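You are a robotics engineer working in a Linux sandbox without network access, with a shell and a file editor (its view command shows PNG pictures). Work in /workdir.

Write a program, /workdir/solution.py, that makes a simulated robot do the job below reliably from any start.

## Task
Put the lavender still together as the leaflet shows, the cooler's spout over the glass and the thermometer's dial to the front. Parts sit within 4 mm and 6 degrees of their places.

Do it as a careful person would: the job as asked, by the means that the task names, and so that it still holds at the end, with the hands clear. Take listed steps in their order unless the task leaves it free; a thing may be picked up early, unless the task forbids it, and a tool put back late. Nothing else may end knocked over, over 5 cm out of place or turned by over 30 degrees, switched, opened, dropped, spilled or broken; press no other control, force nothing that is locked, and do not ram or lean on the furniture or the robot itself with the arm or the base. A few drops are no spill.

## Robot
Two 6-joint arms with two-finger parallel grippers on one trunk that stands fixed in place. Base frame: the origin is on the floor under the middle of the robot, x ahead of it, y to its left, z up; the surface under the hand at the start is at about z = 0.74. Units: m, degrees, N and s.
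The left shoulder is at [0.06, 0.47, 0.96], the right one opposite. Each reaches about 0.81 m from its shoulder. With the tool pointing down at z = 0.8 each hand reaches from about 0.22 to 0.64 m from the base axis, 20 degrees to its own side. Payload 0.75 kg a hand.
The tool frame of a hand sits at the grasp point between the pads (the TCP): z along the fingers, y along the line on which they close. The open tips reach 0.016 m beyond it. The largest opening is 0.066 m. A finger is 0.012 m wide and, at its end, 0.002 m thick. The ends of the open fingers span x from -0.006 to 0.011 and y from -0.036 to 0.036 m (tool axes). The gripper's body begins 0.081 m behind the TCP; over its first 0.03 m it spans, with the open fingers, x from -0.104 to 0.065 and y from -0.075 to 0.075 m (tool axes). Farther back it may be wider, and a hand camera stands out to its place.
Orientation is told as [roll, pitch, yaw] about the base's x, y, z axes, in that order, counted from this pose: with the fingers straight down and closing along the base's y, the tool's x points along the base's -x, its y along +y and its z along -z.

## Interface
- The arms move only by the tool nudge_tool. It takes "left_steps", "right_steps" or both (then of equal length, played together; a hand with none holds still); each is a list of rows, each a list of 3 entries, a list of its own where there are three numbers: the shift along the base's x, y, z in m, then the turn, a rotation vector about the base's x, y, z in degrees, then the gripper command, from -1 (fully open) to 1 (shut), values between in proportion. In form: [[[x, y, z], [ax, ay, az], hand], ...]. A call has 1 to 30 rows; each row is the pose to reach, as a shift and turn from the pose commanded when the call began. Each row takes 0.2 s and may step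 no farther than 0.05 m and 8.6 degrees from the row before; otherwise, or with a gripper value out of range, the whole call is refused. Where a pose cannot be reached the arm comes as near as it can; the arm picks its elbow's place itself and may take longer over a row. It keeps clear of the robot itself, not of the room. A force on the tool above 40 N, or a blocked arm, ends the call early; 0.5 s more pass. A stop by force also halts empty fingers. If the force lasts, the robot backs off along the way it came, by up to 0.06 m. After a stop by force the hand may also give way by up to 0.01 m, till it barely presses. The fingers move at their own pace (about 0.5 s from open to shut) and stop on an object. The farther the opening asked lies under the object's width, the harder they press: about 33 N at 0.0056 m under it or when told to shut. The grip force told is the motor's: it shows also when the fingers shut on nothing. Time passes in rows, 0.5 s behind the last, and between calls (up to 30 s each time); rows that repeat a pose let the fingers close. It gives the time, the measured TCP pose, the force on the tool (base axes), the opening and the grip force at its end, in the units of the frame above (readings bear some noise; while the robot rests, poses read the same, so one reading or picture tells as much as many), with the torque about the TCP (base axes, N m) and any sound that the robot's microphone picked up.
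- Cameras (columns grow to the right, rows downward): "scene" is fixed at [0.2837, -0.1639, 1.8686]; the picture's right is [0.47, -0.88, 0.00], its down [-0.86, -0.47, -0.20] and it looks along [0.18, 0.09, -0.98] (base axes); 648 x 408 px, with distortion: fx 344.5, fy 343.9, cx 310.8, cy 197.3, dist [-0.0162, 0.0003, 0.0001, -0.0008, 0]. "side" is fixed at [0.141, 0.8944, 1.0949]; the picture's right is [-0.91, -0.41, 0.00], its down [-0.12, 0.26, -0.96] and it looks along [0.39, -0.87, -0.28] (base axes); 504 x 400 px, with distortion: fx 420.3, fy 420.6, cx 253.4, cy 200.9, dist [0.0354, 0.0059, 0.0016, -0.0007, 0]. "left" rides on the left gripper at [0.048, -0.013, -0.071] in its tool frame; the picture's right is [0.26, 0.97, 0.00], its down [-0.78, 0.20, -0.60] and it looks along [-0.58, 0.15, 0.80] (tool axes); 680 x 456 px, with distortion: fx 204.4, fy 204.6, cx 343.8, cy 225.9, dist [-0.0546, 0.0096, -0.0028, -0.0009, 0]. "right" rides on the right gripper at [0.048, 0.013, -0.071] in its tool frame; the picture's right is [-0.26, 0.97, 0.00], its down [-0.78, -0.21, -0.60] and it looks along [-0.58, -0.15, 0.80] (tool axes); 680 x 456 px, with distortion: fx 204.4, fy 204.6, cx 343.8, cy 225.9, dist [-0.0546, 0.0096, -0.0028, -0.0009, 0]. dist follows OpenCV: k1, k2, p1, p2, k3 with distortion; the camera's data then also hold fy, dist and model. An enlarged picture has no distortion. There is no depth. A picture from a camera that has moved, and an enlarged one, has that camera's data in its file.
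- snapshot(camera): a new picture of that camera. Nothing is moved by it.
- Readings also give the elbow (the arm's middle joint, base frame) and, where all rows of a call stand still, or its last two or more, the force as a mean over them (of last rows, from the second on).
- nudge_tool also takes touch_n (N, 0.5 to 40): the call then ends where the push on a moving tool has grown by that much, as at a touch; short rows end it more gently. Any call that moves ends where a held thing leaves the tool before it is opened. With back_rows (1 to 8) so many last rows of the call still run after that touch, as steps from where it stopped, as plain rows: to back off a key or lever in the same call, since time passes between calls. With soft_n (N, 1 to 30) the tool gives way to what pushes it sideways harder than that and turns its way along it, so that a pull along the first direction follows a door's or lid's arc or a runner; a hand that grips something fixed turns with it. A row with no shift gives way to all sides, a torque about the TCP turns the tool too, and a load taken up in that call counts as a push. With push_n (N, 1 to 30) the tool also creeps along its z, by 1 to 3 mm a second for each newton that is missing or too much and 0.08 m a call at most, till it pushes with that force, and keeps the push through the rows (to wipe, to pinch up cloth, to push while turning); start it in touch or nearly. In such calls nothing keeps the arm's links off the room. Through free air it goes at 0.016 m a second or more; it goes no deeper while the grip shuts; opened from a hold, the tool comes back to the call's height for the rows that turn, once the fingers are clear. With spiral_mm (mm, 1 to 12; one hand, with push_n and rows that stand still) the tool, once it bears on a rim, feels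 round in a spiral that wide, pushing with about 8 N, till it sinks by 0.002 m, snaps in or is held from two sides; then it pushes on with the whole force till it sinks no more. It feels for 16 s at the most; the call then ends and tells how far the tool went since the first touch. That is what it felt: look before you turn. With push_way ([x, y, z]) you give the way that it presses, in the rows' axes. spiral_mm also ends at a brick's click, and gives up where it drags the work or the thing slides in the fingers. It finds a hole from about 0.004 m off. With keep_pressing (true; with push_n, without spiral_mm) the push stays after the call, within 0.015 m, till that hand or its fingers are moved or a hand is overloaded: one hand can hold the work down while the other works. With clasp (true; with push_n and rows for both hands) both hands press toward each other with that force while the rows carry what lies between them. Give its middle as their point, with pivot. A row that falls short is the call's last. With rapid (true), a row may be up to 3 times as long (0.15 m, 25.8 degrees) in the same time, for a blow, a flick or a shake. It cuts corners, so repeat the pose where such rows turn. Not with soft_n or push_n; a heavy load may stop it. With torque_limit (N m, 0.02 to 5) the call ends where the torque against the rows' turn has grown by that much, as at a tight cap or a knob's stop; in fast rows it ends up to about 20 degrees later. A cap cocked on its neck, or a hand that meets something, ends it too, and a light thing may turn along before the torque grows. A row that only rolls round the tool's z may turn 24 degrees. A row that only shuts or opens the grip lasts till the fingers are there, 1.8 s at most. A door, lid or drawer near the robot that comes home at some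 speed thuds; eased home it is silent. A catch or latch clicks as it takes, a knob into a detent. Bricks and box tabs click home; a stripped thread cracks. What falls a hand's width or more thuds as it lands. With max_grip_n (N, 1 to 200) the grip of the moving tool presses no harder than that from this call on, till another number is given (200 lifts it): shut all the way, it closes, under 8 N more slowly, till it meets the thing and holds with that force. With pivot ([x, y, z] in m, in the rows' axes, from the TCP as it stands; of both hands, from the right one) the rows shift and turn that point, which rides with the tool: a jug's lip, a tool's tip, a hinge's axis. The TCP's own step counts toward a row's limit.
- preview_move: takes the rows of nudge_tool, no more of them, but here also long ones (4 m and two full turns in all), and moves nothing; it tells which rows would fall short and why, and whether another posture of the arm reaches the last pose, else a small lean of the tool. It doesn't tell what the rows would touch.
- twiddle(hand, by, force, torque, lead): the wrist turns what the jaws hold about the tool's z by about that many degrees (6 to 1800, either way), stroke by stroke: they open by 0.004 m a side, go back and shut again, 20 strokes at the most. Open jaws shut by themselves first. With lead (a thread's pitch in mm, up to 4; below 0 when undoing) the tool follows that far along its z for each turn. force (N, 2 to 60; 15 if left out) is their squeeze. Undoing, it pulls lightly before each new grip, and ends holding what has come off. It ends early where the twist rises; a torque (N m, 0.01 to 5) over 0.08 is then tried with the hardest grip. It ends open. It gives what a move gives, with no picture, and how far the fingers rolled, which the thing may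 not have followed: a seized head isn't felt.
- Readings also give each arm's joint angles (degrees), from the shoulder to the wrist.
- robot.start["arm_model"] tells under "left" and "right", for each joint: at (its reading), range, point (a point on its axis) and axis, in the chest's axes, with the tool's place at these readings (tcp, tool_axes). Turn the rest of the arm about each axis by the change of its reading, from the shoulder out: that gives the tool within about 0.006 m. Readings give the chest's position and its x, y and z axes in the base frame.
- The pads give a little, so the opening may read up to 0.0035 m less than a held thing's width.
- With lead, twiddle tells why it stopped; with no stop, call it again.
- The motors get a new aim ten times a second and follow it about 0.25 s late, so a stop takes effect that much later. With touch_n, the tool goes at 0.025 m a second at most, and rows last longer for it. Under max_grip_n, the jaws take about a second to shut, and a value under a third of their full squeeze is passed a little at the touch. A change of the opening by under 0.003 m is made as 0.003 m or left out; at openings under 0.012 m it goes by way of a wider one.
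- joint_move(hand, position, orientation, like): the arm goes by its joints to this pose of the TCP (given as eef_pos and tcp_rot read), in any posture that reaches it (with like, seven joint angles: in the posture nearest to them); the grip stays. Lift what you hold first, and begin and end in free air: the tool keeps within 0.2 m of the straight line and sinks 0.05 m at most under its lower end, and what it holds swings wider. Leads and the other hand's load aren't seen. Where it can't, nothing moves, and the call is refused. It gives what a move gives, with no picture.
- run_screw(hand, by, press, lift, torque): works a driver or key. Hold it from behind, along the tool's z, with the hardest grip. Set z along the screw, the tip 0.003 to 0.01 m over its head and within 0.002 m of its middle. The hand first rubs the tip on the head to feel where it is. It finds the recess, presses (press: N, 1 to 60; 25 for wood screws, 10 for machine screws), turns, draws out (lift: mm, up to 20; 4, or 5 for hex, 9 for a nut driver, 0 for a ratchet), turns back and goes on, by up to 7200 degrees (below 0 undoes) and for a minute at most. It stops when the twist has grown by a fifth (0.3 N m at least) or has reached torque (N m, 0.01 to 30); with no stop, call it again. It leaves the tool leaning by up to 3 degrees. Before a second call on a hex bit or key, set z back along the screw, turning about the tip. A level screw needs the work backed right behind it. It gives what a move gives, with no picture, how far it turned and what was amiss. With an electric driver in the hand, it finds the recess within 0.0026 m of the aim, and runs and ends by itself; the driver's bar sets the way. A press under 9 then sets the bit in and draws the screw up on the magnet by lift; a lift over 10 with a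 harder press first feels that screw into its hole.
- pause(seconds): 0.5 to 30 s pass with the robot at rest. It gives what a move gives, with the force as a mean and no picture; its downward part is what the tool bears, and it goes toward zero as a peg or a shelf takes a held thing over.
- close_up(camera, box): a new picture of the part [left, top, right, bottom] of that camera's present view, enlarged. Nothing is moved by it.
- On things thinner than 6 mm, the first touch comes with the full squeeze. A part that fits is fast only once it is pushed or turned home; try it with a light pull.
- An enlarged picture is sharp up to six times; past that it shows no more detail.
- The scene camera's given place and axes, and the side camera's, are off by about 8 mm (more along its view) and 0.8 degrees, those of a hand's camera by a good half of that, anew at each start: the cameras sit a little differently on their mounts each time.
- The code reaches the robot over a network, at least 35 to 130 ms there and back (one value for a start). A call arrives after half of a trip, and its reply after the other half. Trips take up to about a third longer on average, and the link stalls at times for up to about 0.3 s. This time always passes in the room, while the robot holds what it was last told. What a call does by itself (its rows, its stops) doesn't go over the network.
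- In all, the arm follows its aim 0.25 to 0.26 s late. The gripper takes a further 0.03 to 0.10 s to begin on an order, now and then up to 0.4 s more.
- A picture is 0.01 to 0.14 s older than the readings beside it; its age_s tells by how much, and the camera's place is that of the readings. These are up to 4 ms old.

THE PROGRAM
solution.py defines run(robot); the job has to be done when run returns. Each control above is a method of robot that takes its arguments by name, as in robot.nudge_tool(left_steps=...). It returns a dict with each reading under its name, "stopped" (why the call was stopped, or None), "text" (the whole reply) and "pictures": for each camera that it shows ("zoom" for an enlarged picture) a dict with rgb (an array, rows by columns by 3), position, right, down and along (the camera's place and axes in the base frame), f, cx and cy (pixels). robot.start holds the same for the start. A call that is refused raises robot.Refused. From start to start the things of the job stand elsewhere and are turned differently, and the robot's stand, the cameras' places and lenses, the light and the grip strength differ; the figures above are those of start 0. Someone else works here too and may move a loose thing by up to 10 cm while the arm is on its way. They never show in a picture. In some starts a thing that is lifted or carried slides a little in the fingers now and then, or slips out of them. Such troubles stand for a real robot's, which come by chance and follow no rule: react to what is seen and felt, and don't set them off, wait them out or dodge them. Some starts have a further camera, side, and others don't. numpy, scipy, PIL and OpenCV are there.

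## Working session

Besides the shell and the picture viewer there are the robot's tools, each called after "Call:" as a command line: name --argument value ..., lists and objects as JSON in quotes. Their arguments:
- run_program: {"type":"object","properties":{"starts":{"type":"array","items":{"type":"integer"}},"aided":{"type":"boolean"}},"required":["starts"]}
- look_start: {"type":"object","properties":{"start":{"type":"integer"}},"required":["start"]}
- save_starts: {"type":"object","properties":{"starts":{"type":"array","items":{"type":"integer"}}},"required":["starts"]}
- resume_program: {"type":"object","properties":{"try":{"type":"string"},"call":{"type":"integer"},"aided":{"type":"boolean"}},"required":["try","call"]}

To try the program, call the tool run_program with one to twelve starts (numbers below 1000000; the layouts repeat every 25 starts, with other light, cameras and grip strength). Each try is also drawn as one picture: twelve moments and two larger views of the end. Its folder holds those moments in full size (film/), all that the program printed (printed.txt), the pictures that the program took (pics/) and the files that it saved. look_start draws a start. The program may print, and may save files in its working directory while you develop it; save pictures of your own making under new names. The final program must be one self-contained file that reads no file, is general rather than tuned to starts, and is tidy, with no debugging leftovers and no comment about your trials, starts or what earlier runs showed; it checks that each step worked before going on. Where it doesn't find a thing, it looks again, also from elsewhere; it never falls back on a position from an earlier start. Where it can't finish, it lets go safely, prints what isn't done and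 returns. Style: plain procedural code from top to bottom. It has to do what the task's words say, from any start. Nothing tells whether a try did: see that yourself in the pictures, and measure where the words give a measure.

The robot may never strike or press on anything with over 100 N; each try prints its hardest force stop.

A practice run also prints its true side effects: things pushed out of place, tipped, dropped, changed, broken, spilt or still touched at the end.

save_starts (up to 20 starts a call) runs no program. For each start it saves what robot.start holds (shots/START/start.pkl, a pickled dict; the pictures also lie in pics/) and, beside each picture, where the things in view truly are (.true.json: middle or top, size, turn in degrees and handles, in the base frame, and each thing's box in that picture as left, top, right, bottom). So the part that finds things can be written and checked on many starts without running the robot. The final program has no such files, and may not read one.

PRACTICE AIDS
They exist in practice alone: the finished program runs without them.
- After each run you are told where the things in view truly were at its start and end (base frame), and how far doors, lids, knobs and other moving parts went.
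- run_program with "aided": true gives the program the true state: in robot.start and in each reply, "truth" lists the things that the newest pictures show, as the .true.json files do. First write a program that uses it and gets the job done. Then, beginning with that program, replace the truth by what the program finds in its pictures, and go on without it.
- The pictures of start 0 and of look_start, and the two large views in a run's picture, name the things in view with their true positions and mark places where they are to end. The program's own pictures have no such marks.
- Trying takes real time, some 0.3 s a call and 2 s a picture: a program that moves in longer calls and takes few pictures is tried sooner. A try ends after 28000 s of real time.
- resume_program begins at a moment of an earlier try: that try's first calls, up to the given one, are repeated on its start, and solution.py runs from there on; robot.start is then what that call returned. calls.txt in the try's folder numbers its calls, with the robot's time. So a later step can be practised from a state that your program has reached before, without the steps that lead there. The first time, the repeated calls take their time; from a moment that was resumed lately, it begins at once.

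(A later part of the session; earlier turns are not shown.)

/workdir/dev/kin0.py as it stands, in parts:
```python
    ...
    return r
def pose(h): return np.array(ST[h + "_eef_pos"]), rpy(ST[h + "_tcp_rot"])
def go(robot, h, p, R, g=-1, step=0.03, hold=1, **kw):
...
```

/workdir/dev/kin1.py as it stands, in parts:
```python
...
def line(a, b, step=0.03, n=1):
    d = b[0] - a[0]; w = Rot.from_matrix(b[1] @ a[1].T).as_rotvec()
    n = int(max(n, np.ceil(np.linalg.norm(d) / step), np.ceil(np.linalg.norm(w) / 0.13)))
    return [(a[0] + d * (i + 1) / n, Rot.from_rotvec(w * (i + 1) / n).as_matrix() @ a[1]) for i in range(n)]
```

Call:
run_program --starts '[0,10,4]' --aided true

```text
start 0: the program ran to its end; ended at 269 s after 286 calls; force stops 0; side effects: none; picture: runs/008_start0/film.png
truly, at the start (base frame, m): spirit burner middle [0.653, 0.38, 0.761], turned -104.0 degrees; stove ring middle [0.402, 0.441, 0.769], turned -100.0 degrees; still pot middle [0.421, 0.23, 0.784], turned 3.0 degrees; still column middle [0.548, 0.336, 0.765], turned -92.0 degrees; lavender sieve middle [0.439, -0.481, 0.771], turned -122.0 degrees; onion dome middle [0.619, 0.237, 0.783], turned -111.0 degrees; catch glass middle [0.573, -0.422, 0.766], turned -92.0 degrees; cooler pedestal middle [0.454, -0.355, 0.777], turned -90.0 degrees; cooler bucket middle [0.485, -0.253, 0.782], turned -93.0 degrees; cooling coil middle [0.375, -0.304, 0.792], turned -88.0 degrees; swan neck pipe middle [0.668, -0.373, 0.821], turned -98.0 degrees; dial thermometer middle [0.687, -0.243, 0.788], turned -98.0 degrees
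truly, at the end (base frame, m): spirit burner middle [0.653, 0.38, 0.761], turned -104.0 degrees; stove ring middle [0.402, 0.441, 0.769], turned -100.0 degrees; still pot middle [0.421, 0.23, 0.784], turned 3.0 degrees; still column middle [0.548, 0.336, 0.765], turned -92.0 degrees; lavender sieve middle [0.439, -0.481, 0.771], turned -122.0 degrees; onion dome middle [0.619, 0.237, 0.783], turned -111.0 degrees; catch glass middle [0.573, -0.422, 0.766], turned -92.0 degrees; cooler pedestal middle [0.454, -0.355, 0.777], turned -90.0 degrees; cooler bucket middle [0.485, -0.253, 0.782], turned -93.0 degrees; cooling coil middle [0.375, -0.304, 0.792], turned -88.0 degrees; swan neck pipe middle [0.668, -0.373, 0.821], turned -98.0 degrees; dial thermometer middle [0.687, -0.243, 0.788], turned -98.0 degrees

start 10: the program ran to its end; ended at 252 s after 293 calls; force stops 0; side effects: none; picture: runs/008_start10/film.png
truly, at the start (base frame, m): spirit burner middle [0.678, 0.329, 0.761], turned -108.0 degrees; stove ring middle [0.396, 0.414, 0.769], turned -85.0 degrees; still pot middle [0.388, 0.243, 0.784], turned 15.0 degrees; still column middle [0.552, 0.391, 0.765], turned -75.0 degrees; lavender sieve middle [0.452, -0.377, 0.771], turned -77.0 degrees; onion dome middle [0.562, 0.28, 0.783], turned -66.0 degrees; catch glass middle [0.578, -0.425, 0.766], turned -97.0 degrees; cooler pedestal middle [0.583, -0.304, 0.777], turned -122.0 degrees; cooler bucket middle [0.412, -0.24, 0.782], turned -110.0 degrees; cooling coil middle [0.36, -0.353, 0.792], turned -64.0 degrees; swan neck pipe middle [0.683, -0.255, 0.821], turned -94.0 degrees; dial thermometer middle [0.692, -0.124, 0.788], turned -94.0 degrees; pipe rest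 middle [0.684, -0.238, 0.79], turned -94.0 degrees
truly, at the end (base frame, m): spirit burner middle [0.678, 0.329, 0.761], turned -108.0 degrees; stove ring middle [0.396, 0.414, 0.769], turned -85.0 degrees; still pot middle [0.388, 0.243, 0.784], turned 15.0 degrees; still column middle [0.552, 0.391, 0.765], turned -75.0 degrees; lavender sieve middle [0.452, -0.377, 0.771], turned -77.0 degrees; onion dome middle [0.562, 0.28, 0.783], turned -66.0 degrees; catch glass middle [0.578, -0.425, 0.766], turned -97.0 degrees; cooler pedestal middle [0.583, -0.304, 0.777], turned -122.0 degrees; cooler bucket middle [0.412, -0.24, 0.782], turned -110.0 degrees; cooling coil middle [0.36, -0.353, 0.792], turned -64.0 degrees; swan neck pipe middle [0.683, -0.255, 0.821], turned -94.0 degrees; dial thermometer middle [0.692, -0.124, 0.788], turned -94.0 degrees

start 4: the program ran to its end; ended at 246 s after 277 calls; force stops 0; side effects: none; picture: runs/008_start4/film.png
truly, at the start (base frame, m): spirit burner middle [0.654, 0.44, 0.761], turned -64.0 degrees; stove ring middle [0.368, 0.396, 0.769], turned -105.0 degrees; still pot middle [0.413, 0.234, 0.784], turned 21.0 degrees; still column middle [0.511, 0.403, 0.765], turned -86.0 degrees; lavender sieve middle [0.425, -0.478, 0.771], turned -109.0 degrees; onion dome middle [0.624, 0.28, 0.783], turned -130.0 degrees; catch glass middle [0.587, -0.491, 0.766], turned -91.0 degrees; cooler pedestal middle [0.505, -0.37, 0.777], turned -74.0 degrees; cooler bucket middle [0.397, -0.221, 0.782], turned -97.0 degrees; cooling coil middle [0.4, -0.333, 0.792], turned -58.0 degrees; swan neck pipe middle [0.719, -0.305, 0.821], turned -66.0 degrees; dial thermometer middle [0.666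, -0.186, 0.788], turned -66.0 degrees
truly, at the end (base frame, m): spirit burner middle [0.654, 0.44, 0.761], turned -64.0 degrees; stove ring middle [0.368, 0.396, 0.769], turned -105.0 degrees; still pot middle [0.413, 0.234, 0.784], turned 21.0 degrees; still column middle [0.511, 0.403, 0.765], turned -86.0 degrees; lavender sieve middle [0.425, -0.478, 0.771], turned -109.0 degrees; onion dome middle [0.624, 0.28, 0.783], turned -130.0 degrees; catch glass middle [0.587, -0.491, 0.766], turned -91.0 degrees; cooler pedestal middle [0.505, -0.37, 0.777], turned -74.0 degrees; cooler bucket middle [0.397, -0.221, 0.782], turned -97.0 degrees; cooling coil middle [0.4, -0.333, 0.792], turned -58.0 degrees; swan neck pipe middle [0.719, -0.305, 0.821], turned -66.0 degrees; dial thermometer middle [0.666, -0.186, 0.788], turned -66.0 degrees
```

```bash
cd /workdir; ls -la runs/008*/data.pkl; df -h . | tail -1
```

```text
-rw-r--r-- 1 agent agent 125130949 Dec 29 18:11 runs/008_start0/data.pkl
-rw-r--r-- 1 agent agent 131633282 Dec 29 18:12 runs/008_start10/data.pkl
-rw-r--r-- 1 agent agent 116776436 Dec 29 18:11 runs/008_start4/data.pkl
/dev/vda        252G  2.2G   80G   3% /
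```

```bash
cd /workdir; cat > dev/view0.py <<'EOF'
import pickle,numpy as np,cv2,sys
def proj(P,X):
    d=X-P['position'];z=d@P['along']
    return np.stack([d@P['right']/z*P['f']+P['cx'],d@P['down']/z*P['f']+P['cy']],-1)
def plane(P,c,u,v,w,h,s):
    a=(np.arange(w)-w/2)/s/1000;b=(h/2-np.arange(h))/s/1000
    X=np.array(c)+a[None,:,None]*u+b[:,None,None]*v
    U=proj(P,X).astype('f')
    return cv2.remap(P['rgb'][...,::-1],U[...,0],U[...,1],cv2.INTER_CUBIC)
EOF
python3 - <<'EOF'
exec(open('dev/view0.py').read())
ims={}
for s in (0,10):
    truth,OUT=pickle.load(open(f'runs/008_start{s}/data.pkl','rb'))
    for r in OUT:
        if r['tag']=='low':
            for n,P in r['pics'][1:]:
                ims.setdefault(n,[]).append(cv2.resize(P['rgb'][::-1,::-1,::-1],(240,160),interpolation=cv2.INTER_AREA))
rows=[]
for n,L in ims.items():
    L=(L+[L[0]*0]*4)[:4]; rows.append(np.hstack(L))
cv2.imwrite('v/a.png',np.hstack([np.vstack(rows[:6]),np.vstack(rows[6:12])]))
EOF
```

```text
(no output)
```

View /workdir/v/a.png

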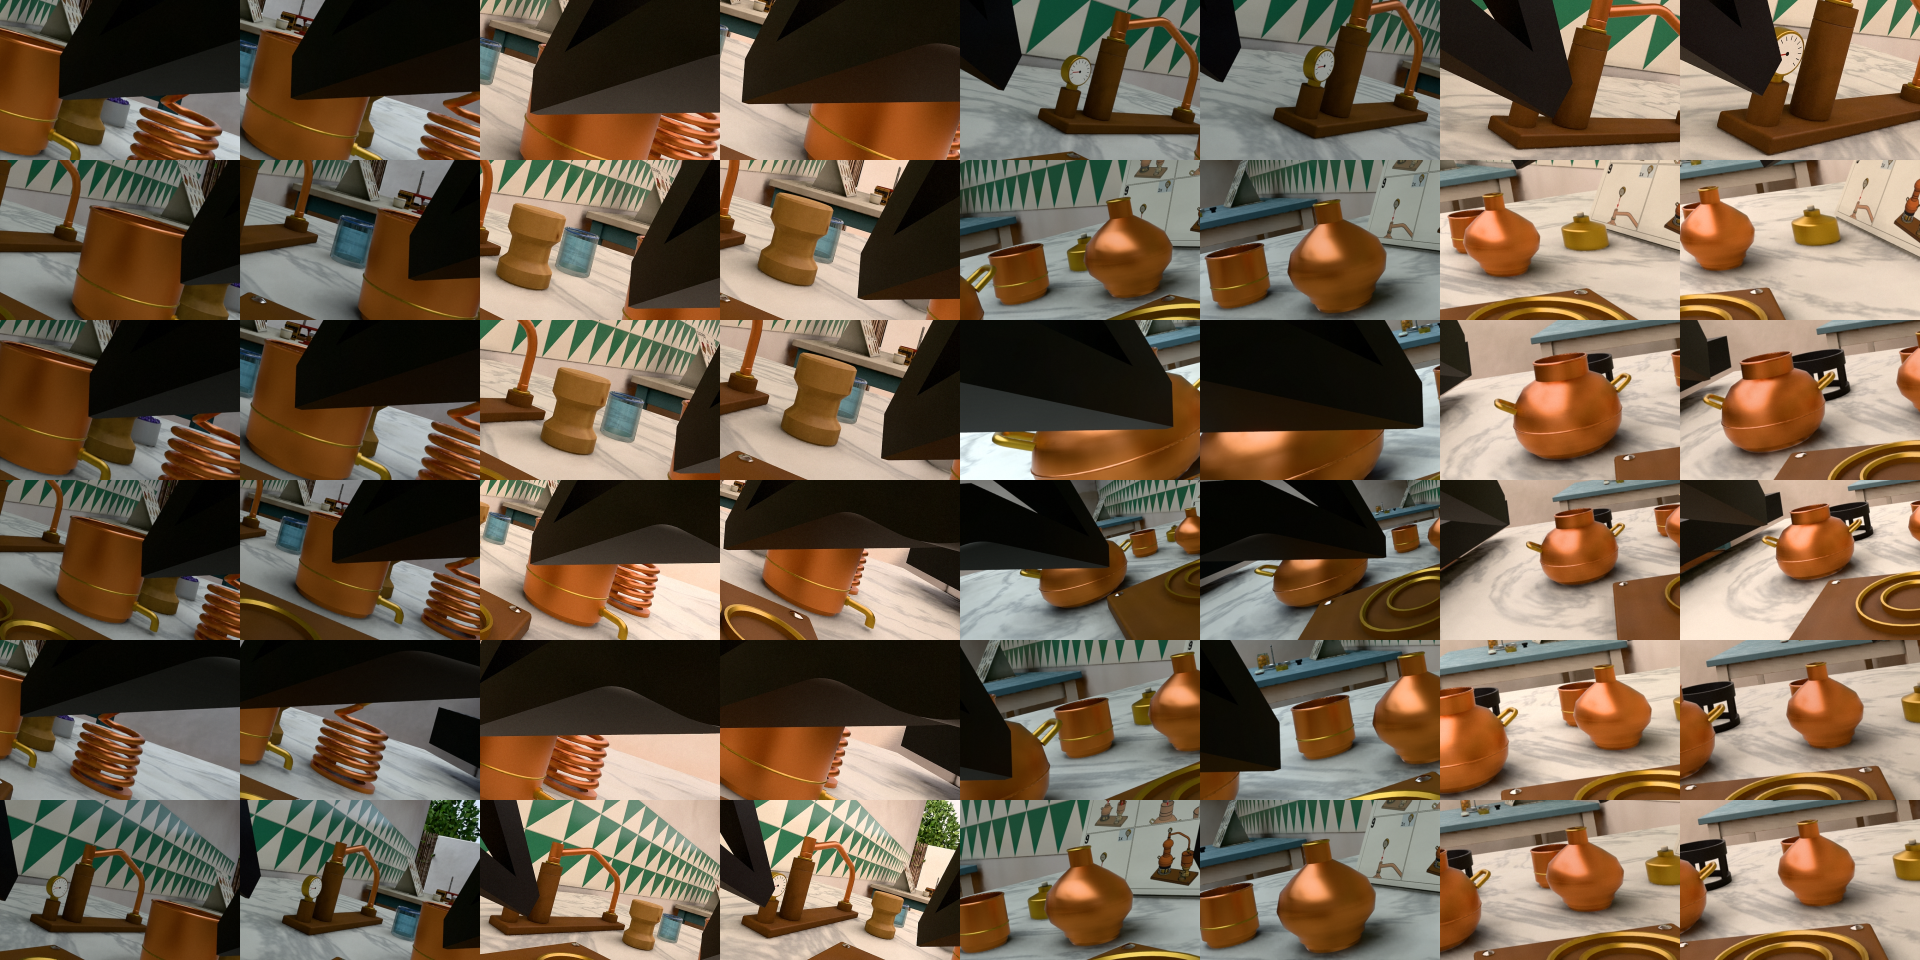

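```bash
cd /workdir; python3 - <<'EOF'
exec(open('dev/view0.py').read())
def grid(im,s,step=10):
    h,w=im.shape[:2];o=im.copy()
    for k in range(-30,31):
        x=int(round(w/2+k*step*s));y=int(round(h/2-k*step*s))
        cv2.line(o,(x,0),(x,h),(255,255,0),1);cv2.line(o,(0,y),(w,y),(255,255,0),1)
    o=cv2.addWeighted(o,0.25,im,0.75,0)
    for k in range(-30,31,2):
        x=int(round(w/2+k*step*s));y=int(round(h/2-k*step*s))
        cv2.putText(o,str(k*step),(x-8,12),0,0.35,(255,0,0),1);cv2.putText(o,str(k*step),(0,y+4),0,0.35,(255,0,0),1)
    return o
truth,OUT=pickle.load(open('runs/008_start10/data.pkl','rb'))
P=OUT[0]['pics'][1][1]
a=grid(plane(P,[0.54,0,0.756],np.array([0,-1,0]),np.array([1,0,0]),1000,600,2.5),2.5)
t=truth['swan neck pipe'];y=np.radians(t['yaw'])
P=[dict(r['pics'])['swan neck pipe'] for r in OUT if r['tag']=='low' and r['cam']=='left'][1]
b=grid(plane(P,t['centre'],np.array([np.cos(y),np.sin(y),0]),np.array([0,0,1]),1000,600,3.3),3.3)
L=[]
def side(P,n,truth):
    c=np.array(truth[n]['centre']);d=c-P['position'];u=np.cross(d,[0,0,1]);u/=np.linalg.norm(u)
    return grid(plane(P,c,u,np.array([0,0,1]),500,600,4),4)
for n in ['onion dome','still pot']:
    P=[dict(r['pics'])[n] for r in OUT if r['tag']=='low' and r['cam']=='right'][1];L.append(side(P,n,truth))
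S=dict(OUT[1]['pics'])
for n in ['cooler bucket','cooling coil']: L.append(side(S[n],n,truth))
cv2.imwrite('v/a.png',np.vstack([np.hstack([a,b]),np.hstack(L)]))
EOF
```

```text
(no output)
```

View /workdir/v/a.png

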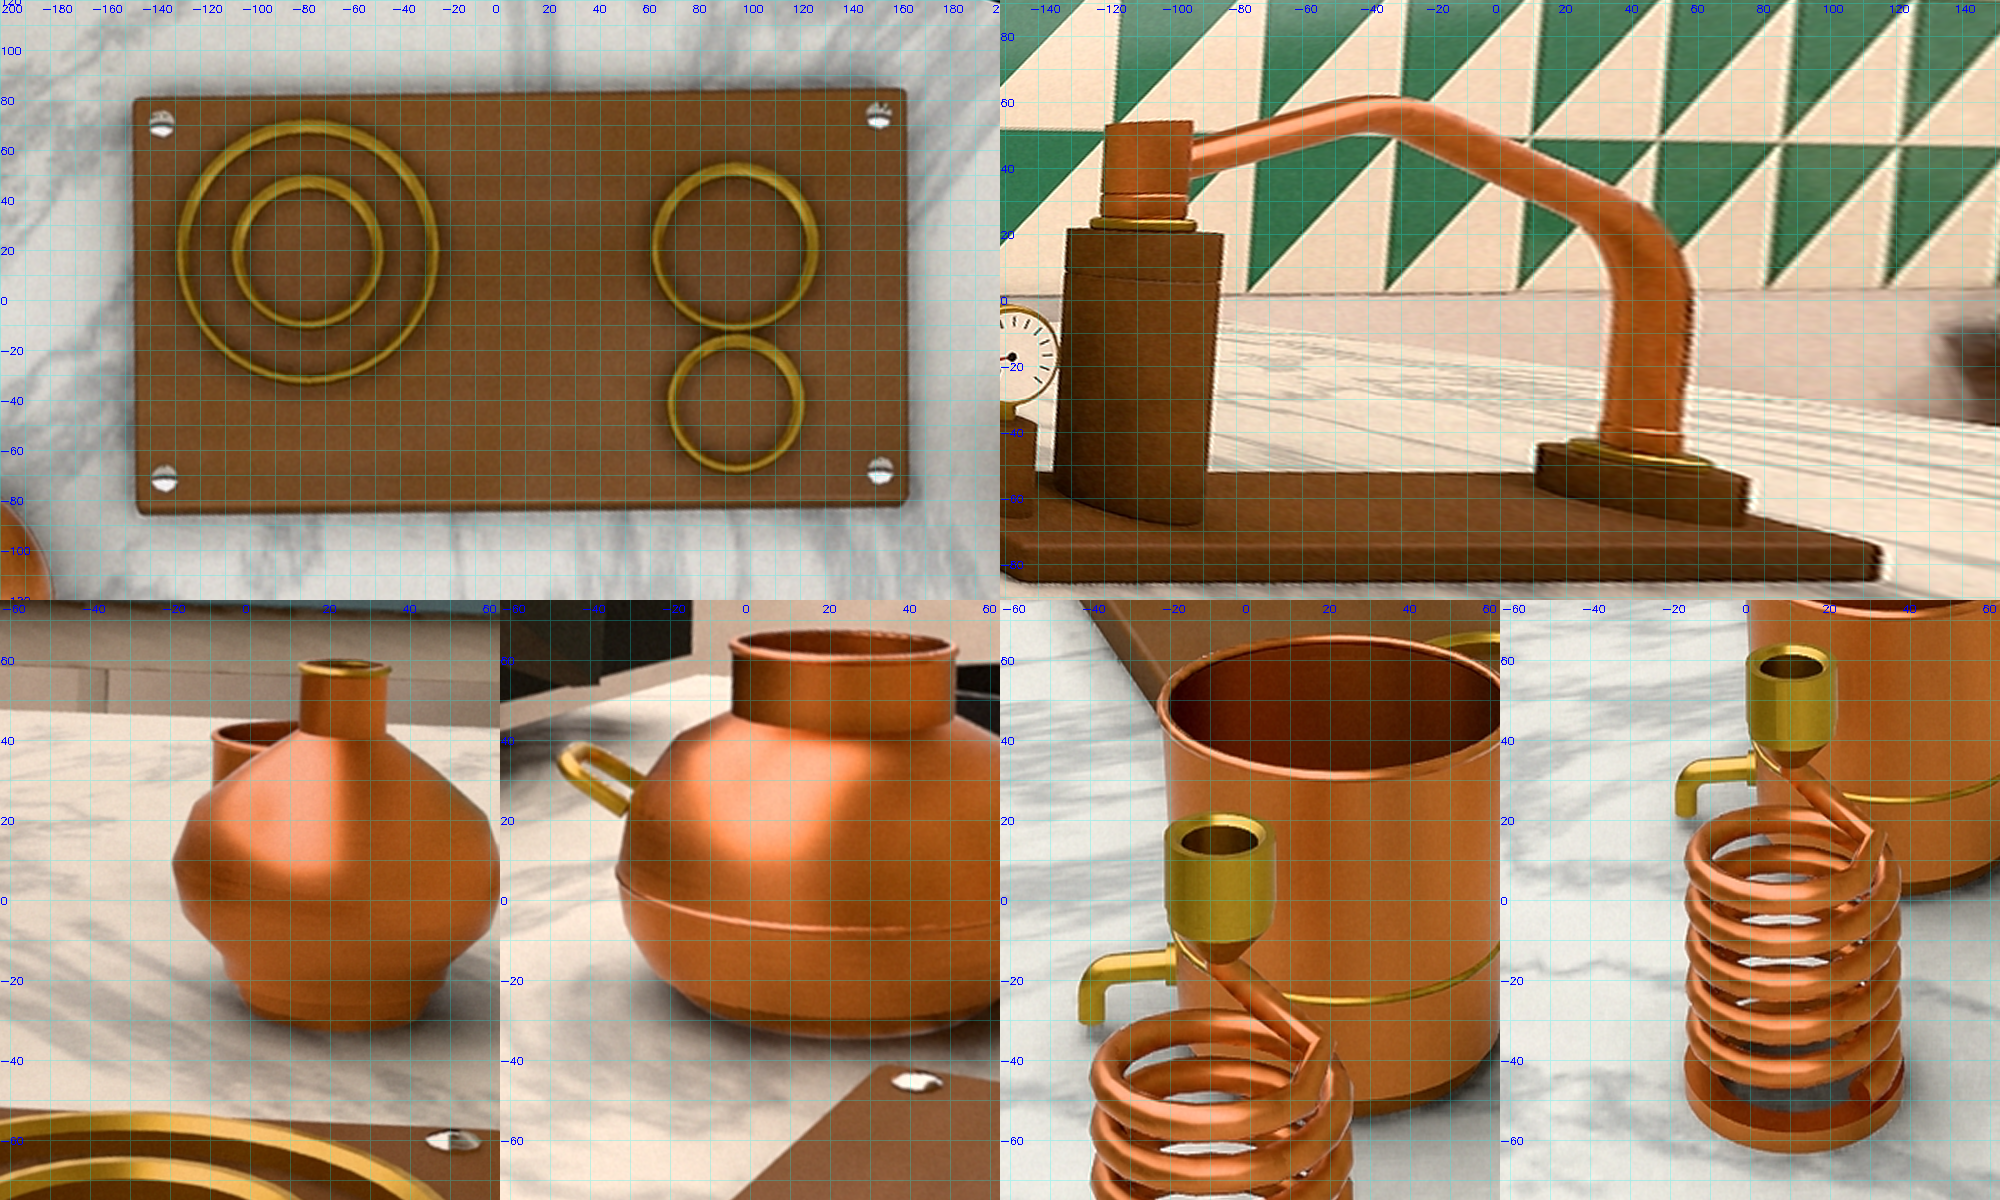

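```bash
mkdir -p /workdir/src; cd /workdir; cat > src/00_head.py <<'EOF'
import cv2
import numpy as np
from scipy.spatial.transform import Rotation

MM = 0.001
DEG = np.pi / 180
TABLE = 0.74


# ---------------------------------------------------------------- geometry

def turn(vector):
    return Rotation.from_rotvec(vector).as_matrix()


def turn_of(matrix):
    return Rotation.from_matrix(matrix).as_rotvec()


def about_y(angle):
    c, s = np.cos(angle), np.sin(angle)
    return np.array([[c, 0, s], [0, 1, 0], [-s, 0, c]])


def about_z(angle):
    c, s = np.cos(angle), np.sin(angle)
    return np.array([[c, -s, 0], [s, c, 0], [0, 0, 1]])


def frame(position=(0, 0, 0), axes=np.eye(3)):
    pose = np.eye(4)
    pose[:3, :3], pose[:3, 3] = axes, position
    return pose


def inverse(pose):
    return frame(-pose[:3, :3].T @ pose[:3, 3], pose[:3, :3].T)


def apply(pose, points):
    return np.asarray(points) @ pose[:3, :3].T + pose[:3, 3]


def unit(vectors):
    return vectors / np.maximum(np.linalg.norm(vectors, axis=-1, keepdims=True), 1e-12)


def wrap(angle, period=2 * np.pi):
    return (angle + period / 2) % period - period / 2


def yaw_of(pose):
    return np.arctan2(pose[1, 0] - pose[0, 1], pose[0, 0] + pose[1, 1])

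EOF
cat > src/20_mesh.py <<'EOF'

def rings_of(piece):
    """The cross sections (in mm) whose skin is this piece of a shape."""
    kind, points = piece[0], np.array(piece[2], float)
    if kind == "box":
        (x0, y0, z0), (x1, y1, z1) = points
        corners = np.array([(x0, y0), (x1, y0), (x1, y1), (x0, y1)])
        middle = np.tile(corners.mean(0), (4, 1))
        rings = np.array([np.c_[xy, np.full(4, z)] for xy, z in
                          ((middle, z0), (corners, z0), (corners, z1), (middle, z1))])
        return rings @ about_z(piece[3] * DEG).T if len(piece) > 3 else rings
    if kind == "skin":
        return points
    if kind == "tube":
        steps = unit(np.diff(points, axis=0))
        ways = unit(np.r_[steps[:1], steps[1:] + steps[:-1], steps[-1:]])
        angles = np.arange(12)[:, None] * np.pi / 6
        side, rings = np.array([0.6, 0.64, 0.48]), []
        for point, way in zip(points, ways):
            side = unit(side - way * (side @ way))
            rings.append(point + piece[3] * (np.cos(angles) * side + np.sin(angles) * np.cross(way, side)))
        return np.array([np.tile(points[0], (12, 1))] + rings + [np.tile(points[-1], (12, 1))])
    count = 32 if points[:, 0].max() > 13 else 20
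    angles = np.arange(count) * 2 * np.pi / count
    rings = np.stack([points[:, :1] * np.cos(angles), points[:, :1] * np.sin(angles),
                      np.repeat(points[:, 1:], count, 1)], -1)
    if kind == "disc":
        rings = rings @ about_y(np.pi / 2).T
    return rings + (piece[3] if len(piece) > 3 else 0)


def build_mesh(pieces):
    points, faces, paints, edges = [], [], [], []
    point_count = face_count = 0
    for piece in pieces:
        rings = rings_of(piece) * MM
        k, n = rings.shape[:2]
        v = point_count + np.arange(k * n).reshape(k, n)
        w = np.roll(v, -1, 1)
        f = face_count + np.arange((k - 1) * n).reshape(k - 1, n)
        points.append(rings.reshape(-1, 3))
        faces.append(np.stack([v[:-1], w[:-1], w[1:], v[1:]], -1).reshape(-1, 4))
        paints.append(np.full(f.size, PAINTS.index(piece[1])))
        edges.append(np.stack([v[:-1], v[1:], np.roll(f, 1, 1), f], -1).reshape(-1, 4))
        edges.append(np.stack([v[1:-1], w[1:-1], f[:-1], f[1:]], -1).reshape(-1, 4))
        if np.allclose(rings[0], rings[-1]):
            edges.append(np.stack([v[0], w[0], f[-1], f[0]], -1))
        point_count += v.size
        face_count += f.size
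    points, faces = np.concatenate(points), np.concatenate(faces)
    quads = points[faces]
    normals = np.cross(quads[:, 2] - quads[:, 0], quads[:, 3] - quads[:, 1])
    return {"points": points, "faces": faces, "paints": np.concatenate(paints), "edges": np.concatenate(edges),
            "normals": unit(normals), "centres": quads.mean(1), "areas": np.linalg.norm(normals, axis=1) / 2}


# ---------------------------------------------------------------- pictures

def camera_pose(picture):
    axes = np.array([picture["right"], picture["down"], picture["along"]], float).T
    return frame(picture["position"], turn(turn_of(axes)))


def project(picture, points):
    """Pixels of points given in the camera's axes."""
    depth = np.maximum(points[..., 2], 0.004)
    x, y = points[..., 0] / depth, points[..., 1] / depth
    if picture.get("dist") is not None:
        k1, k2, p1, p2, k3 = picture["dist"]
        r2 = np.minimum(x * x + y * y, 9)
        scale = 1 + r2 * (k1 + r2 * (k2 + r2 * k3))
        x, y = (x * scale + 2 * p1 * x * y + p2 * (r2 + 2 * x * x),
                y * scale + 2 * p2 * x * y + p1 * (r2 + 2 * y * y))
    return np.stack([x * picture["f"] + picture["cx"], y * picture.get("fy", picture["f"]) + picture["cy"]], -1)


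def inside(picture, pixels, margin=0):
    height, width = picture["rgb"].shape[:2]
    return ((pixels > margin) & (pixels < np.array([width, height]) - 1 - margin)).all(-1)


def cast(bodies, rays):
    """Depth, paint and body of the first face that each ray (z = 1) meets; bodies are in camera axes."""
    depth, paint, owner = np.full(len(rays), np.inf), np.full(len(rays), -1), np.full(len(rays), -1)
    for number, (mesh, points, normals, front) in enumerate(bodies):
        quads = points[mesh["faces"][front]]
        ahead = quads[..., 2] > 0.002
        flat = quads[..., :2] / np.maximum(quads[..., 2:], 1e-6)
        low, high = flat.min(1), flat.max(1)
        low[~ahead.any(1)] = np.inf
        near = np.flatnonzero(((rays[:, :2] >= low.min(0, initial=np.inf))
                               & (rays[:, :2] <= high.max(0, initial=-np.inf))).all(1))
        x, y = rays[near, :1], rays[near, 1:2]
        ray, face = np.nonzero((x >= low[:, 0]) & (x <= high[:, 0]) & (y >= low[:, 1]) & (y <= high[:, 1]))
        ray = near[ray]
        sides = np.cross(quads, np.roll(quads, -1, 1))
        hit = (np.einsum("ijk,ik->ij", sides[face], rays[ray]) <= 1e-14).all(1)
        ray, face = ray[hit], face[hit]
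        normal = normals[front][face]
        reach = (normal * quads[face, 0]).sum(1) / np.minimum((normal * rays[ray]).sum(1), -1e-9)
        order = np.argsort(-reach)
        order = order[(reach[order] < depth[ray[order]]) & (reach[order] > 0.002)]
        depth[ray[order]], owner[ray[order]] = reach[order], number
        paint[ray[order]] = mesh["paints"][front][face[order]]
    return depth, paint, owner


def seen_from(camera, mesh, pose):
    local = inverse(camera) @ pose
    normals = mesh["normals"] @ local[:3, :3].T
    front = (normals * apply(local, mesh["centres"])).sum(1) < -1e-9
    return mesh, apply(local, mesh["points"]), normals, front


def outline(picture, camera, scene, wanted, spacing=6.0):
    """Points along the visible outlines of the wanted things; scene maps names to (mesh, pose)."""
    names = list(scene)
    bodies = [seen_from(camera, *scene[name]) for name in names]
    found = []
    for name in wanted:
        mesh, points, _, front = bodies[names.index(name)]
        edges = mesh["edges"][front[mesh["edges"][:, 2]] != front[mesh["edges"][:, 3]]]
        a, b = points[edges[:, 0]], points[edges[:, 1]]
        length = np.linalg.norm(project(picture, a) - project(picture, b), axis=1)
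        length = np.cumsum(np.minimum(length, 2500) * (np.maximum(a[:, 2], b[:, 2]) > 0.01))
        if not len(length):
            continue
        marks = np.arange(spacing / 2, length[-1], spacing)
        index = np.searchsorted(length, marks)
        part = ((length[index] - marks) / np.diff(length, prepend=0)[index])[:, None]
        edges, a, b = edges[index], a[index], b[index]
        point = a + part * (b - a)
        face = np.where(front[edges[:, 2]], edges[:, 2], edges[:, 3])
        outward = unit(np.cross(b - a, point))
        outward *= np.sign((outward * (point - points[mesh["faces"][face]].mean(1))).sum(1))[:, None]
        keep = (point[:, 2] > 0.012) & inside(picture, project(picture, point), 4)
        found.append([array[keep] for array in (point, unit(b - a), outward, mesh["paints"][face],
                                                np.full(len(point), names.index(name)), edges[:, :2], part)])
    if not found:
        return None
    point, along, outward, paint, body, ends, part = (np.concatenate(column) for column in zip(*found))
    pixel = project(picture, point)
    tangent = unit(project(picture, point + 1e-5 * along) - pixel)
    normal = np.c_[tangent[:, 1], -tangent[:, 0]]
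    scale = ((project(picture, point + 1e-5 * outward) - pixel) * normal).sum(1) / 1e-5
    normal, scale = normal * np.sign(scale)[:, None], np.maximum(np.abs(scale), 1.0)
    beside = point + outward * (0.5 / scale)[:, None]
    depth, behind, _ = cast(bodies, beside / beside[:, 2:])
    keep = depth > point[:, 2] - 0.001 - 2 / scale
    lines = {"point": apply(camera, point), "push": (outward * scale[:, None]) @ camera[:3, :3].T, "pixel": pixel,
             "normal": normal, "scale": scale, "paint": paint, "behind": behind, "name": np.array(names)[body],
             "ends": ends, "part": part}
    return {key: value[keep] for key, value in lines.items()} if keep.any() else None

EOF
cat > src/10_shapes.py <<'EOF'

# ---------------------------------------------------------------- the parts (mm, each standing on z = 0)

PAINTS = ["copper", "brass", "wood", "oak", "black", "steel", "lavender", "glass", "blue", "white", "marble", "other"]


def hoop(inner, outer, low, high):
    return [(inner, low), (outer, low), (outer, high), (inner, high), (inner, low)]


def bead(radius, z, thick):
    return [(radius + thick * np.cos(a), z + thick * np.sin(a)) for a in np.arange(9) * np.pi / 4]


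def seat(radius, x, y):
    return "round", "brass", [(radius - 4, 14), (radius, 14), (radius, 19), (radius - 1.5, 19), (radius - 4, 16.5),
                              (radius - 4, 14)], (x, y, 0)


SHAPES = {
    "board": [("box", "wood", [(-82.5, -155, 0), (82.5, 155, 14)]),
              seat(52.5, 20, 85), seat(30.5, 20, 85), seat(33.5, 20, -85), seat(27.5, -41, -85)],
    "rest": [("box", "wood", [(-26, -195, 0), (26, 60, 12)]),
             ("round", "wood", [(0, 12), (15, 12), (15, 100), (0, 100)]),
             ("round", "wood", [(0, 12), (15, 12), (15, 26), (0, 26)], (0, -170, 0)),
             ("round", "wood", [(0, 12), (10, 12), (10, 40), (0, 40)], (0, 46, 0))],
    "burner": [("round", "brass", [(0, 0), (24.2, 0), (25, 0.8), (25, 21), (24, 22.5), (9, 29), (9, 35), (0, 35)]),
               ("round", "white", [(0, 35), (4, 35), (4, 41), (3, 42), (0, 42)])],
    "glass": [("round", "glass", [(0, 0), (22, 0), (22, 50), (0, 50)]),
              ("round", "blue", bead(20.8, 51, 1.3))],
    "stove": [("round", "black", hoop(42, 47, 0, 8)), ("round", "black", hoop(42, 47, 44, 58))]
             + [("box", "black", [(42.5, -5, 8), (46.5, 5, 44)], angle) for angle in range(0, 360, 60)],
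    "pedestal": [("round", "oak", [(0, 0), (26.5, 0), (28, 1.5), (28, 16), (20, 26), (20, 45), (28, 52), (28, 73),
                                   (26, 75), (0, 75)])],
    "pot": [("round", "copper", [(0, 0), (37, 0), (40, 2), (40, 6), (45, 6.5), (51, 16), (54, 28), (53, 41), (49, 52),
                                 (40, 63), (27, 71), (27, 86), (28, 87), (27, 88), (25, 88), (25, 70), (0, 70)])]
           + [("tube", "brass", [(-12, s * 50, 45), (-12, s * 66, 55), (-7, s * 70, 58), (7, s * 70, 58),
                                 (12, s * 66, 55), (12, s * 50, 45)], 3) for s in (-1, 1)],
    "bucket": [("round", "copper", [(0, 0), (36, 0), (38, 1), (39, 6), (43, 82.5), (44, 83.7), (43, 85), (41, 84.5),
                                    (37, 10), (0, 10)]),
               ("round", "brass", bead(40.2, 28, 1)),
               ("tube", "brass", [(-39, 0, 17), (-57, 0, 17), (-61.5, 0, 12), (-61.5, 0, 4)], 3.2)],
    "column": [("round", "copper", [(20, 0), (23, 0), (24, 1), (24, 7), (27, 7.5), (27, 48), (28, 49), (27, 50),
                                    (25, 50), (25, 10), (20, 10), (20, 0)]),
               ("round", "brass", bead(27, 21, 0.9))],
    "coil": [("round", "copper", hoop(19, 27.5, 0, 5)),
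             ("tube", "copper", [(23 * np.cos(a), 23 * np.sin(a), 8 + a * 1.6) for a in np.arange(89) * np.pi / 8]
              + [(0, 0, 81)], 3.6),
             ("round", "brass", [(0, 86), (11, 86), (11, 105), (9, 105), (8, 103), (8, 92), (0, 92)])],
    "sieve": [("round", "steel", [(0, 0), (23.5, 0), (23.5, 26), (0, 26)]),
              ("round", "lavender", [(0, 26), (22, 26), (20, 29), (0, 29)]),
              ("round", "brass", [(0, 28), (3, 28), (3, 46), (6, 46.5), (6, 61), (4.5, 62), (0, 62)])],
    "dome": [("round", "copper", [(0, 0), (23, 0), (24, 1), (24, 7), (28, 7.5), (29, 15), (39, 26), (42, 37), (38, 48),
                                  (25, 60), (11, 69), (11, 85), (9, 85), (9, 72), (0, 72)]),
             ("round", "brass", bead(10.7, 85, 1.2))],
    "pipe": [("round", "copper", [(0, 103), (9, 103), (9, 133), (0, 133)]),
             ("round", "brass", [(0, 100), (11, 100), (11, 102.5), (0, 102.5)]),
             ("round", "brass", [(0, 26), (11, 26), (11, 28.5), (0, 28.5)], (0, -170, 0)),
             ("tube", "copper", [(0, 0, 118), (0, -70, 137), (0, -80, 138.5), (0, -90, 136), (0, -152, 108),
                                 (0, -165, 97), (0, -170, 80), (0, -170, 28)], 6.5)],
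    "dial": [("disc", "brass", [(0, -6), (15, -6), (16, -5), (16, 5), (15, 6), (0, 6)], (0, 0, 61)),
             ("disc", "white", [(0, -6.2), (14, -6.2), (14, -6), (0, -6)], (0, 0, 61)),
             ("round", "brass", [(0, 40), (5, 40), (5, 46), (0, 46)])],
}

EOF
cat > dev/base.py <<'EOF'
import pickle,glob,json,time,sys
for f in sorted(glob.glob('/workdir/src/[0-8]*.py')): exec(compile(open(f).read(),f,'exec'))
np.set_printoptions(suppress=True, precision=2, linewidth=200)
TN={'spirit burner':'burner','stove ring':'stove','still pot':'pot','still column':'column','lavender sieve':'sieve','onion dome':'dome','catch glass':'glass','cooler pedestal':'pedestal','cooler bucket':'bucket','cooling coil':'coil','swan neck pipe':'pipe','dial thermometer':'dial'}
def true_poses(truth):
    out={}
    for n,t in truth.items():
        if n not in TN: continue
        k=TN[n];R=about_z((t['yaw']+90)*DEG)
        off={'bucket':(10.5,0,0),'pipe':(0,85,0)}.get(k,(0,0,0))
        p=np.array(t['centre'])+R@np.array(off)*MM;p[2]=TABLE
        out[k]=frame(p,R)
    if 'pipe' in out: out['rest']=out['pipe'].copy()
    return out
def draw(P,lines,scale=1,extra=None):
    im=cv2.resize(P['rgb'][...,::-1],None,fx=scale,fy=scale,interpolation=cv2.INTER_CUBIC).copy()
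    if lines is not None:
        for i,u in enumerate((lines['pixel']+0.5)*scale-0.5):
            col=(0,255,0) if extra is None or extra[i] else (255,0,255)
            cv2.circle(im,(int(round(u[0]*16)),int(round(u[1]*16))),12,col,-1,cv2.LINE_AA,4)
    return im
def sheet(ims,cols,path,size=None):
    if size: ims=[cv2.resize(i,size,interpolation=cv2.INTER_AREA) for i in ims]
    h=max(i.shape[0] for i in ims);w=max(i.shape[1] for i in ims)
    ims=[cv2.copyMakeBorder(i,0,h-i.shape[0],0,w-i.shape[1],0) for i in ims]
    ims+=[ims[0]*0]*(-len(ims)%cols)
    cv2.imwrite(path,np.vstack([np.hstack(ims[i:i+cols]) for i in range(0,len(ims),cols)]))
EOF
python3 - <<'EOF'
exec(open('dev/base.py').read())
truth,OUT=pickle.load(open('runs/008_start10/data.pkl','rb'))
M={n:build_mesh(s) for n,s in SHAPES.items()}
T=true_poses(truth);T['board']=frame([0.54,-0.008,TABLE])
scene={n:(M[n],T[n]) for n in T}
ims=[]
for r in OUT[2:6]:
    P=r['pics'][0][1]
    t=time.time();L=outline(P,camera_pose(P),scene,list(scene),4);print(time.time()-t,len(L['pixel']))
    ims.append(draw(P,L)[::-1,::-1])
F=[r for r in OUT if r['tag']=='fingers' and r['cam']=='right']
sheet(ims[:2]+[np.clip(r['pics'][0][1]['rgb'][::-1,::-1,::-1].astype(int)*3,0,255).astype('uint8') for r in (F[0],F[2],F[3],F[4])],3,'v/a.png')
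print([r['st']['right_width'] for r in F])
EOF
```

```text
0.02710413932800293 919
0.036484479904174805 1013
0.017333269119262695 1269
0.03032374382019043 1120
[0.066, 0.05, 0.033, 0.017, 0.0]
```

View /workdir/v/a.png

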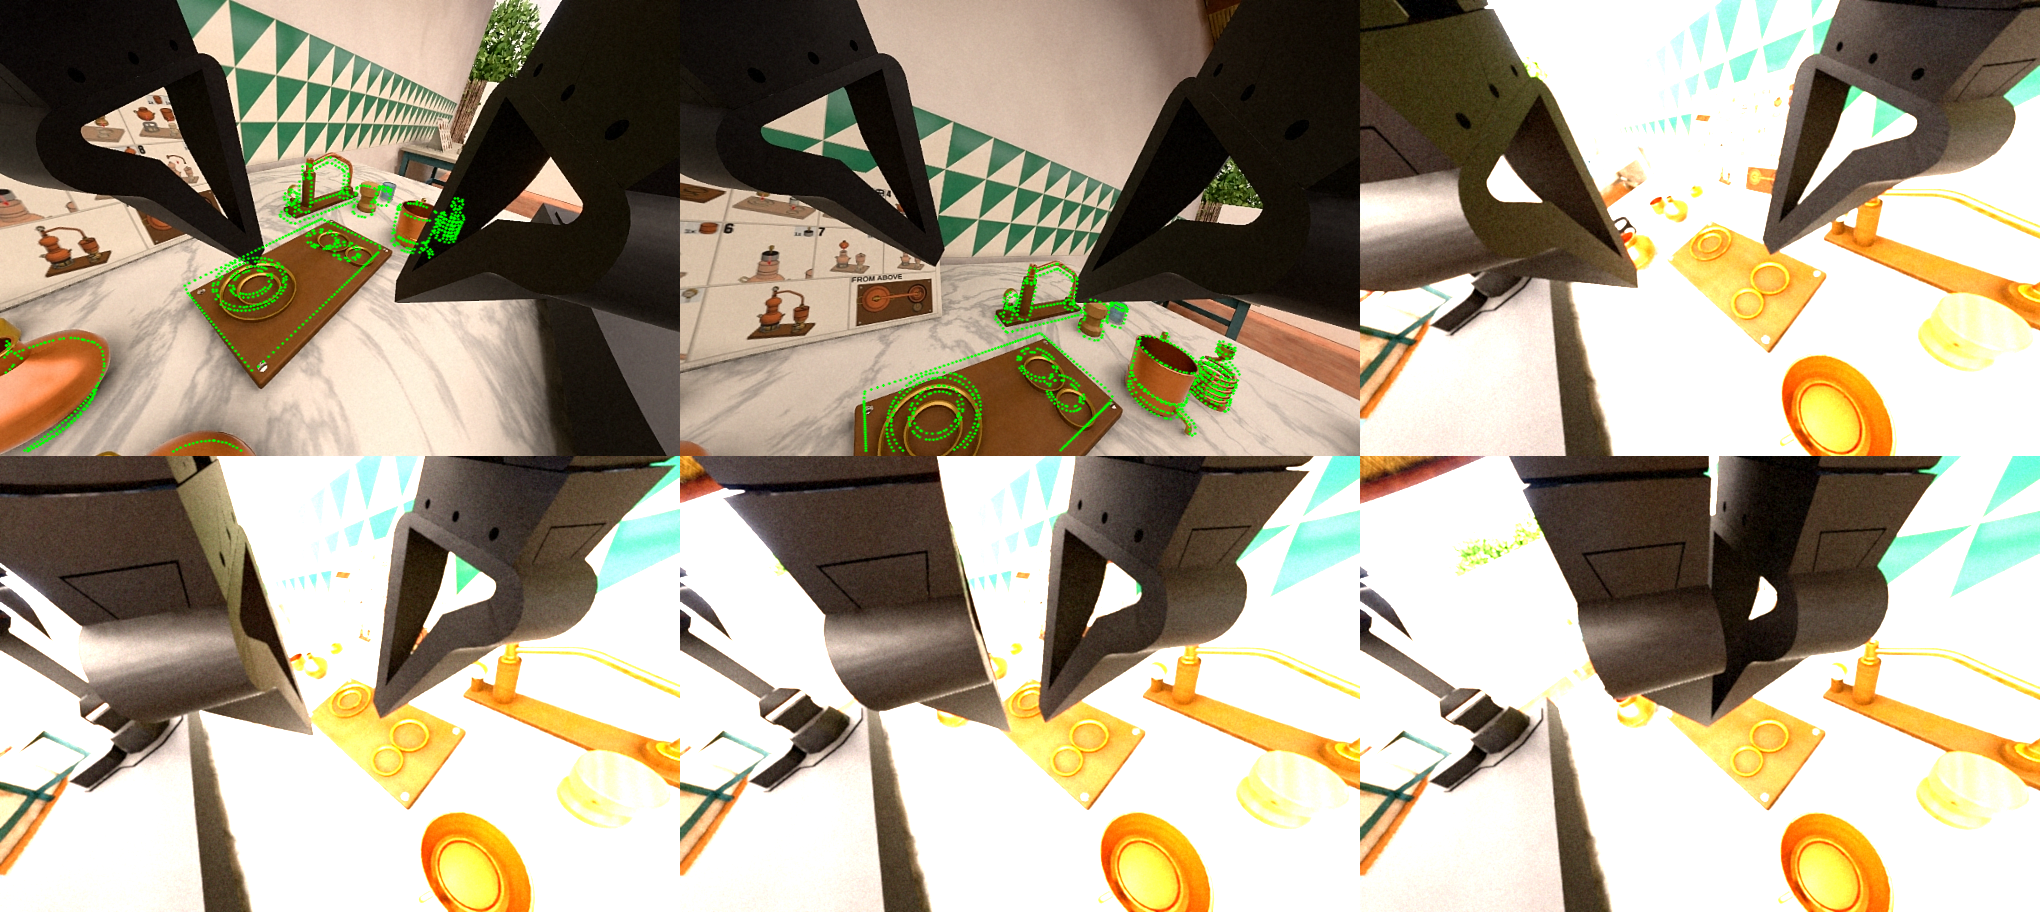

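```bash
cd /workdir; cat >> dev/base.py <<'EOF'
R0=np.diag([-1.,1,-1])
def read_tool(st,h): return frame(st[h+'_eef_pos'],Rotation.from_euler('xyz',st[h+'_tcp_rot'],degrees=True).as_matrix()@R0)
def warp(P,cam,c,u,v,w,h,s):
    a=(np.arange(w)-w/2)/s/1000;b=(h/2-np.arange(h))/s/1000
    X=np.array(c)+a[None,:,None]*np.array(u)+b[:,None,None]*np.array(v)
    U=project(P,apply(inverse(cam),X)).astype('f')
    return cv2.remap(P['rgb'][...,::-1],U[...,0],U[...,1],cv2.INTER_CUBIC)
def grid(im,s,step=10,c=(0,0),lab=2):
    h,w=im.shape[:2];o=im.copy();G=[(k,int(round(w/2+(k*step-c[0])*s)),int(round(h/2-(k*step-c[1])*s))) for k in range(-60,61)]
    for k,x,y in G: cv2.line(o,(x,0),(x,h),(255,255,0),1);cv2.line(o,(0,y),(w,y),(255,255,0),1)
    o=cv2.addWeighted(o,0.25,im,0.75,0)
    for k,x,y in G:
        if k%lab==0: cv2.putText(o,str(k*step),(x-8,12),0,0.4,(0,0,255),1);cv2.putText(o,str(k*step),(0,y+4),0,0.4,(0,0,255),1)
    return o
EOF
python3 - <<'EOF'
exec(open('dev/base.py').read())
ims=[]
for h,sg in (('right',-1),('right',1),('left',1)):
    acc=[];Ms=[]
    for s in range(25):
        S=pickle.load(open(f'shots/{s}/start.pkl','rb'));P=S['pictures'][h]
        m=inverse(read_tool(S,h))@camera_pose(P);Ms.append(np.r_[m[:3,3]*1000,turn_of(m[:3,:3])/DEG])
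        acc.append(warp(P,m,[0.01,sg*0.033,-0.035],[1,0,0],[0,0,1],600,720,6))
    print(np.mean(Ms,0),np.std(Ms,0))
    ims.append(grid(np.clip(np.mean(acc,0)*2,0,255).astype('uint8'),6,10,(10,-35),1))
    if sg==-1: ims.append(grid(np.clip(acc[10]*4.,0,255).astype('uint8'),6,10,(10,-35),1))
sheet(ims[:3],3,'v/a.png')
EOF
```

```text
[ 48.02  12.94 -69.95 -25.71 -33.37 100.8 ] [0.62 0.79 0.2  0.07 0.06 0.05]
[ 48.02  12.94 -69.95 -25.71 -33.37 100.8 ] [0.62 0.79 0.2  0.07 0.06 0.05]
[ 48.11 -12.78 -70.26 -31.17 -24.    72.44] [0.29 0.3  0.16 0.07 0.07 0.05]
```

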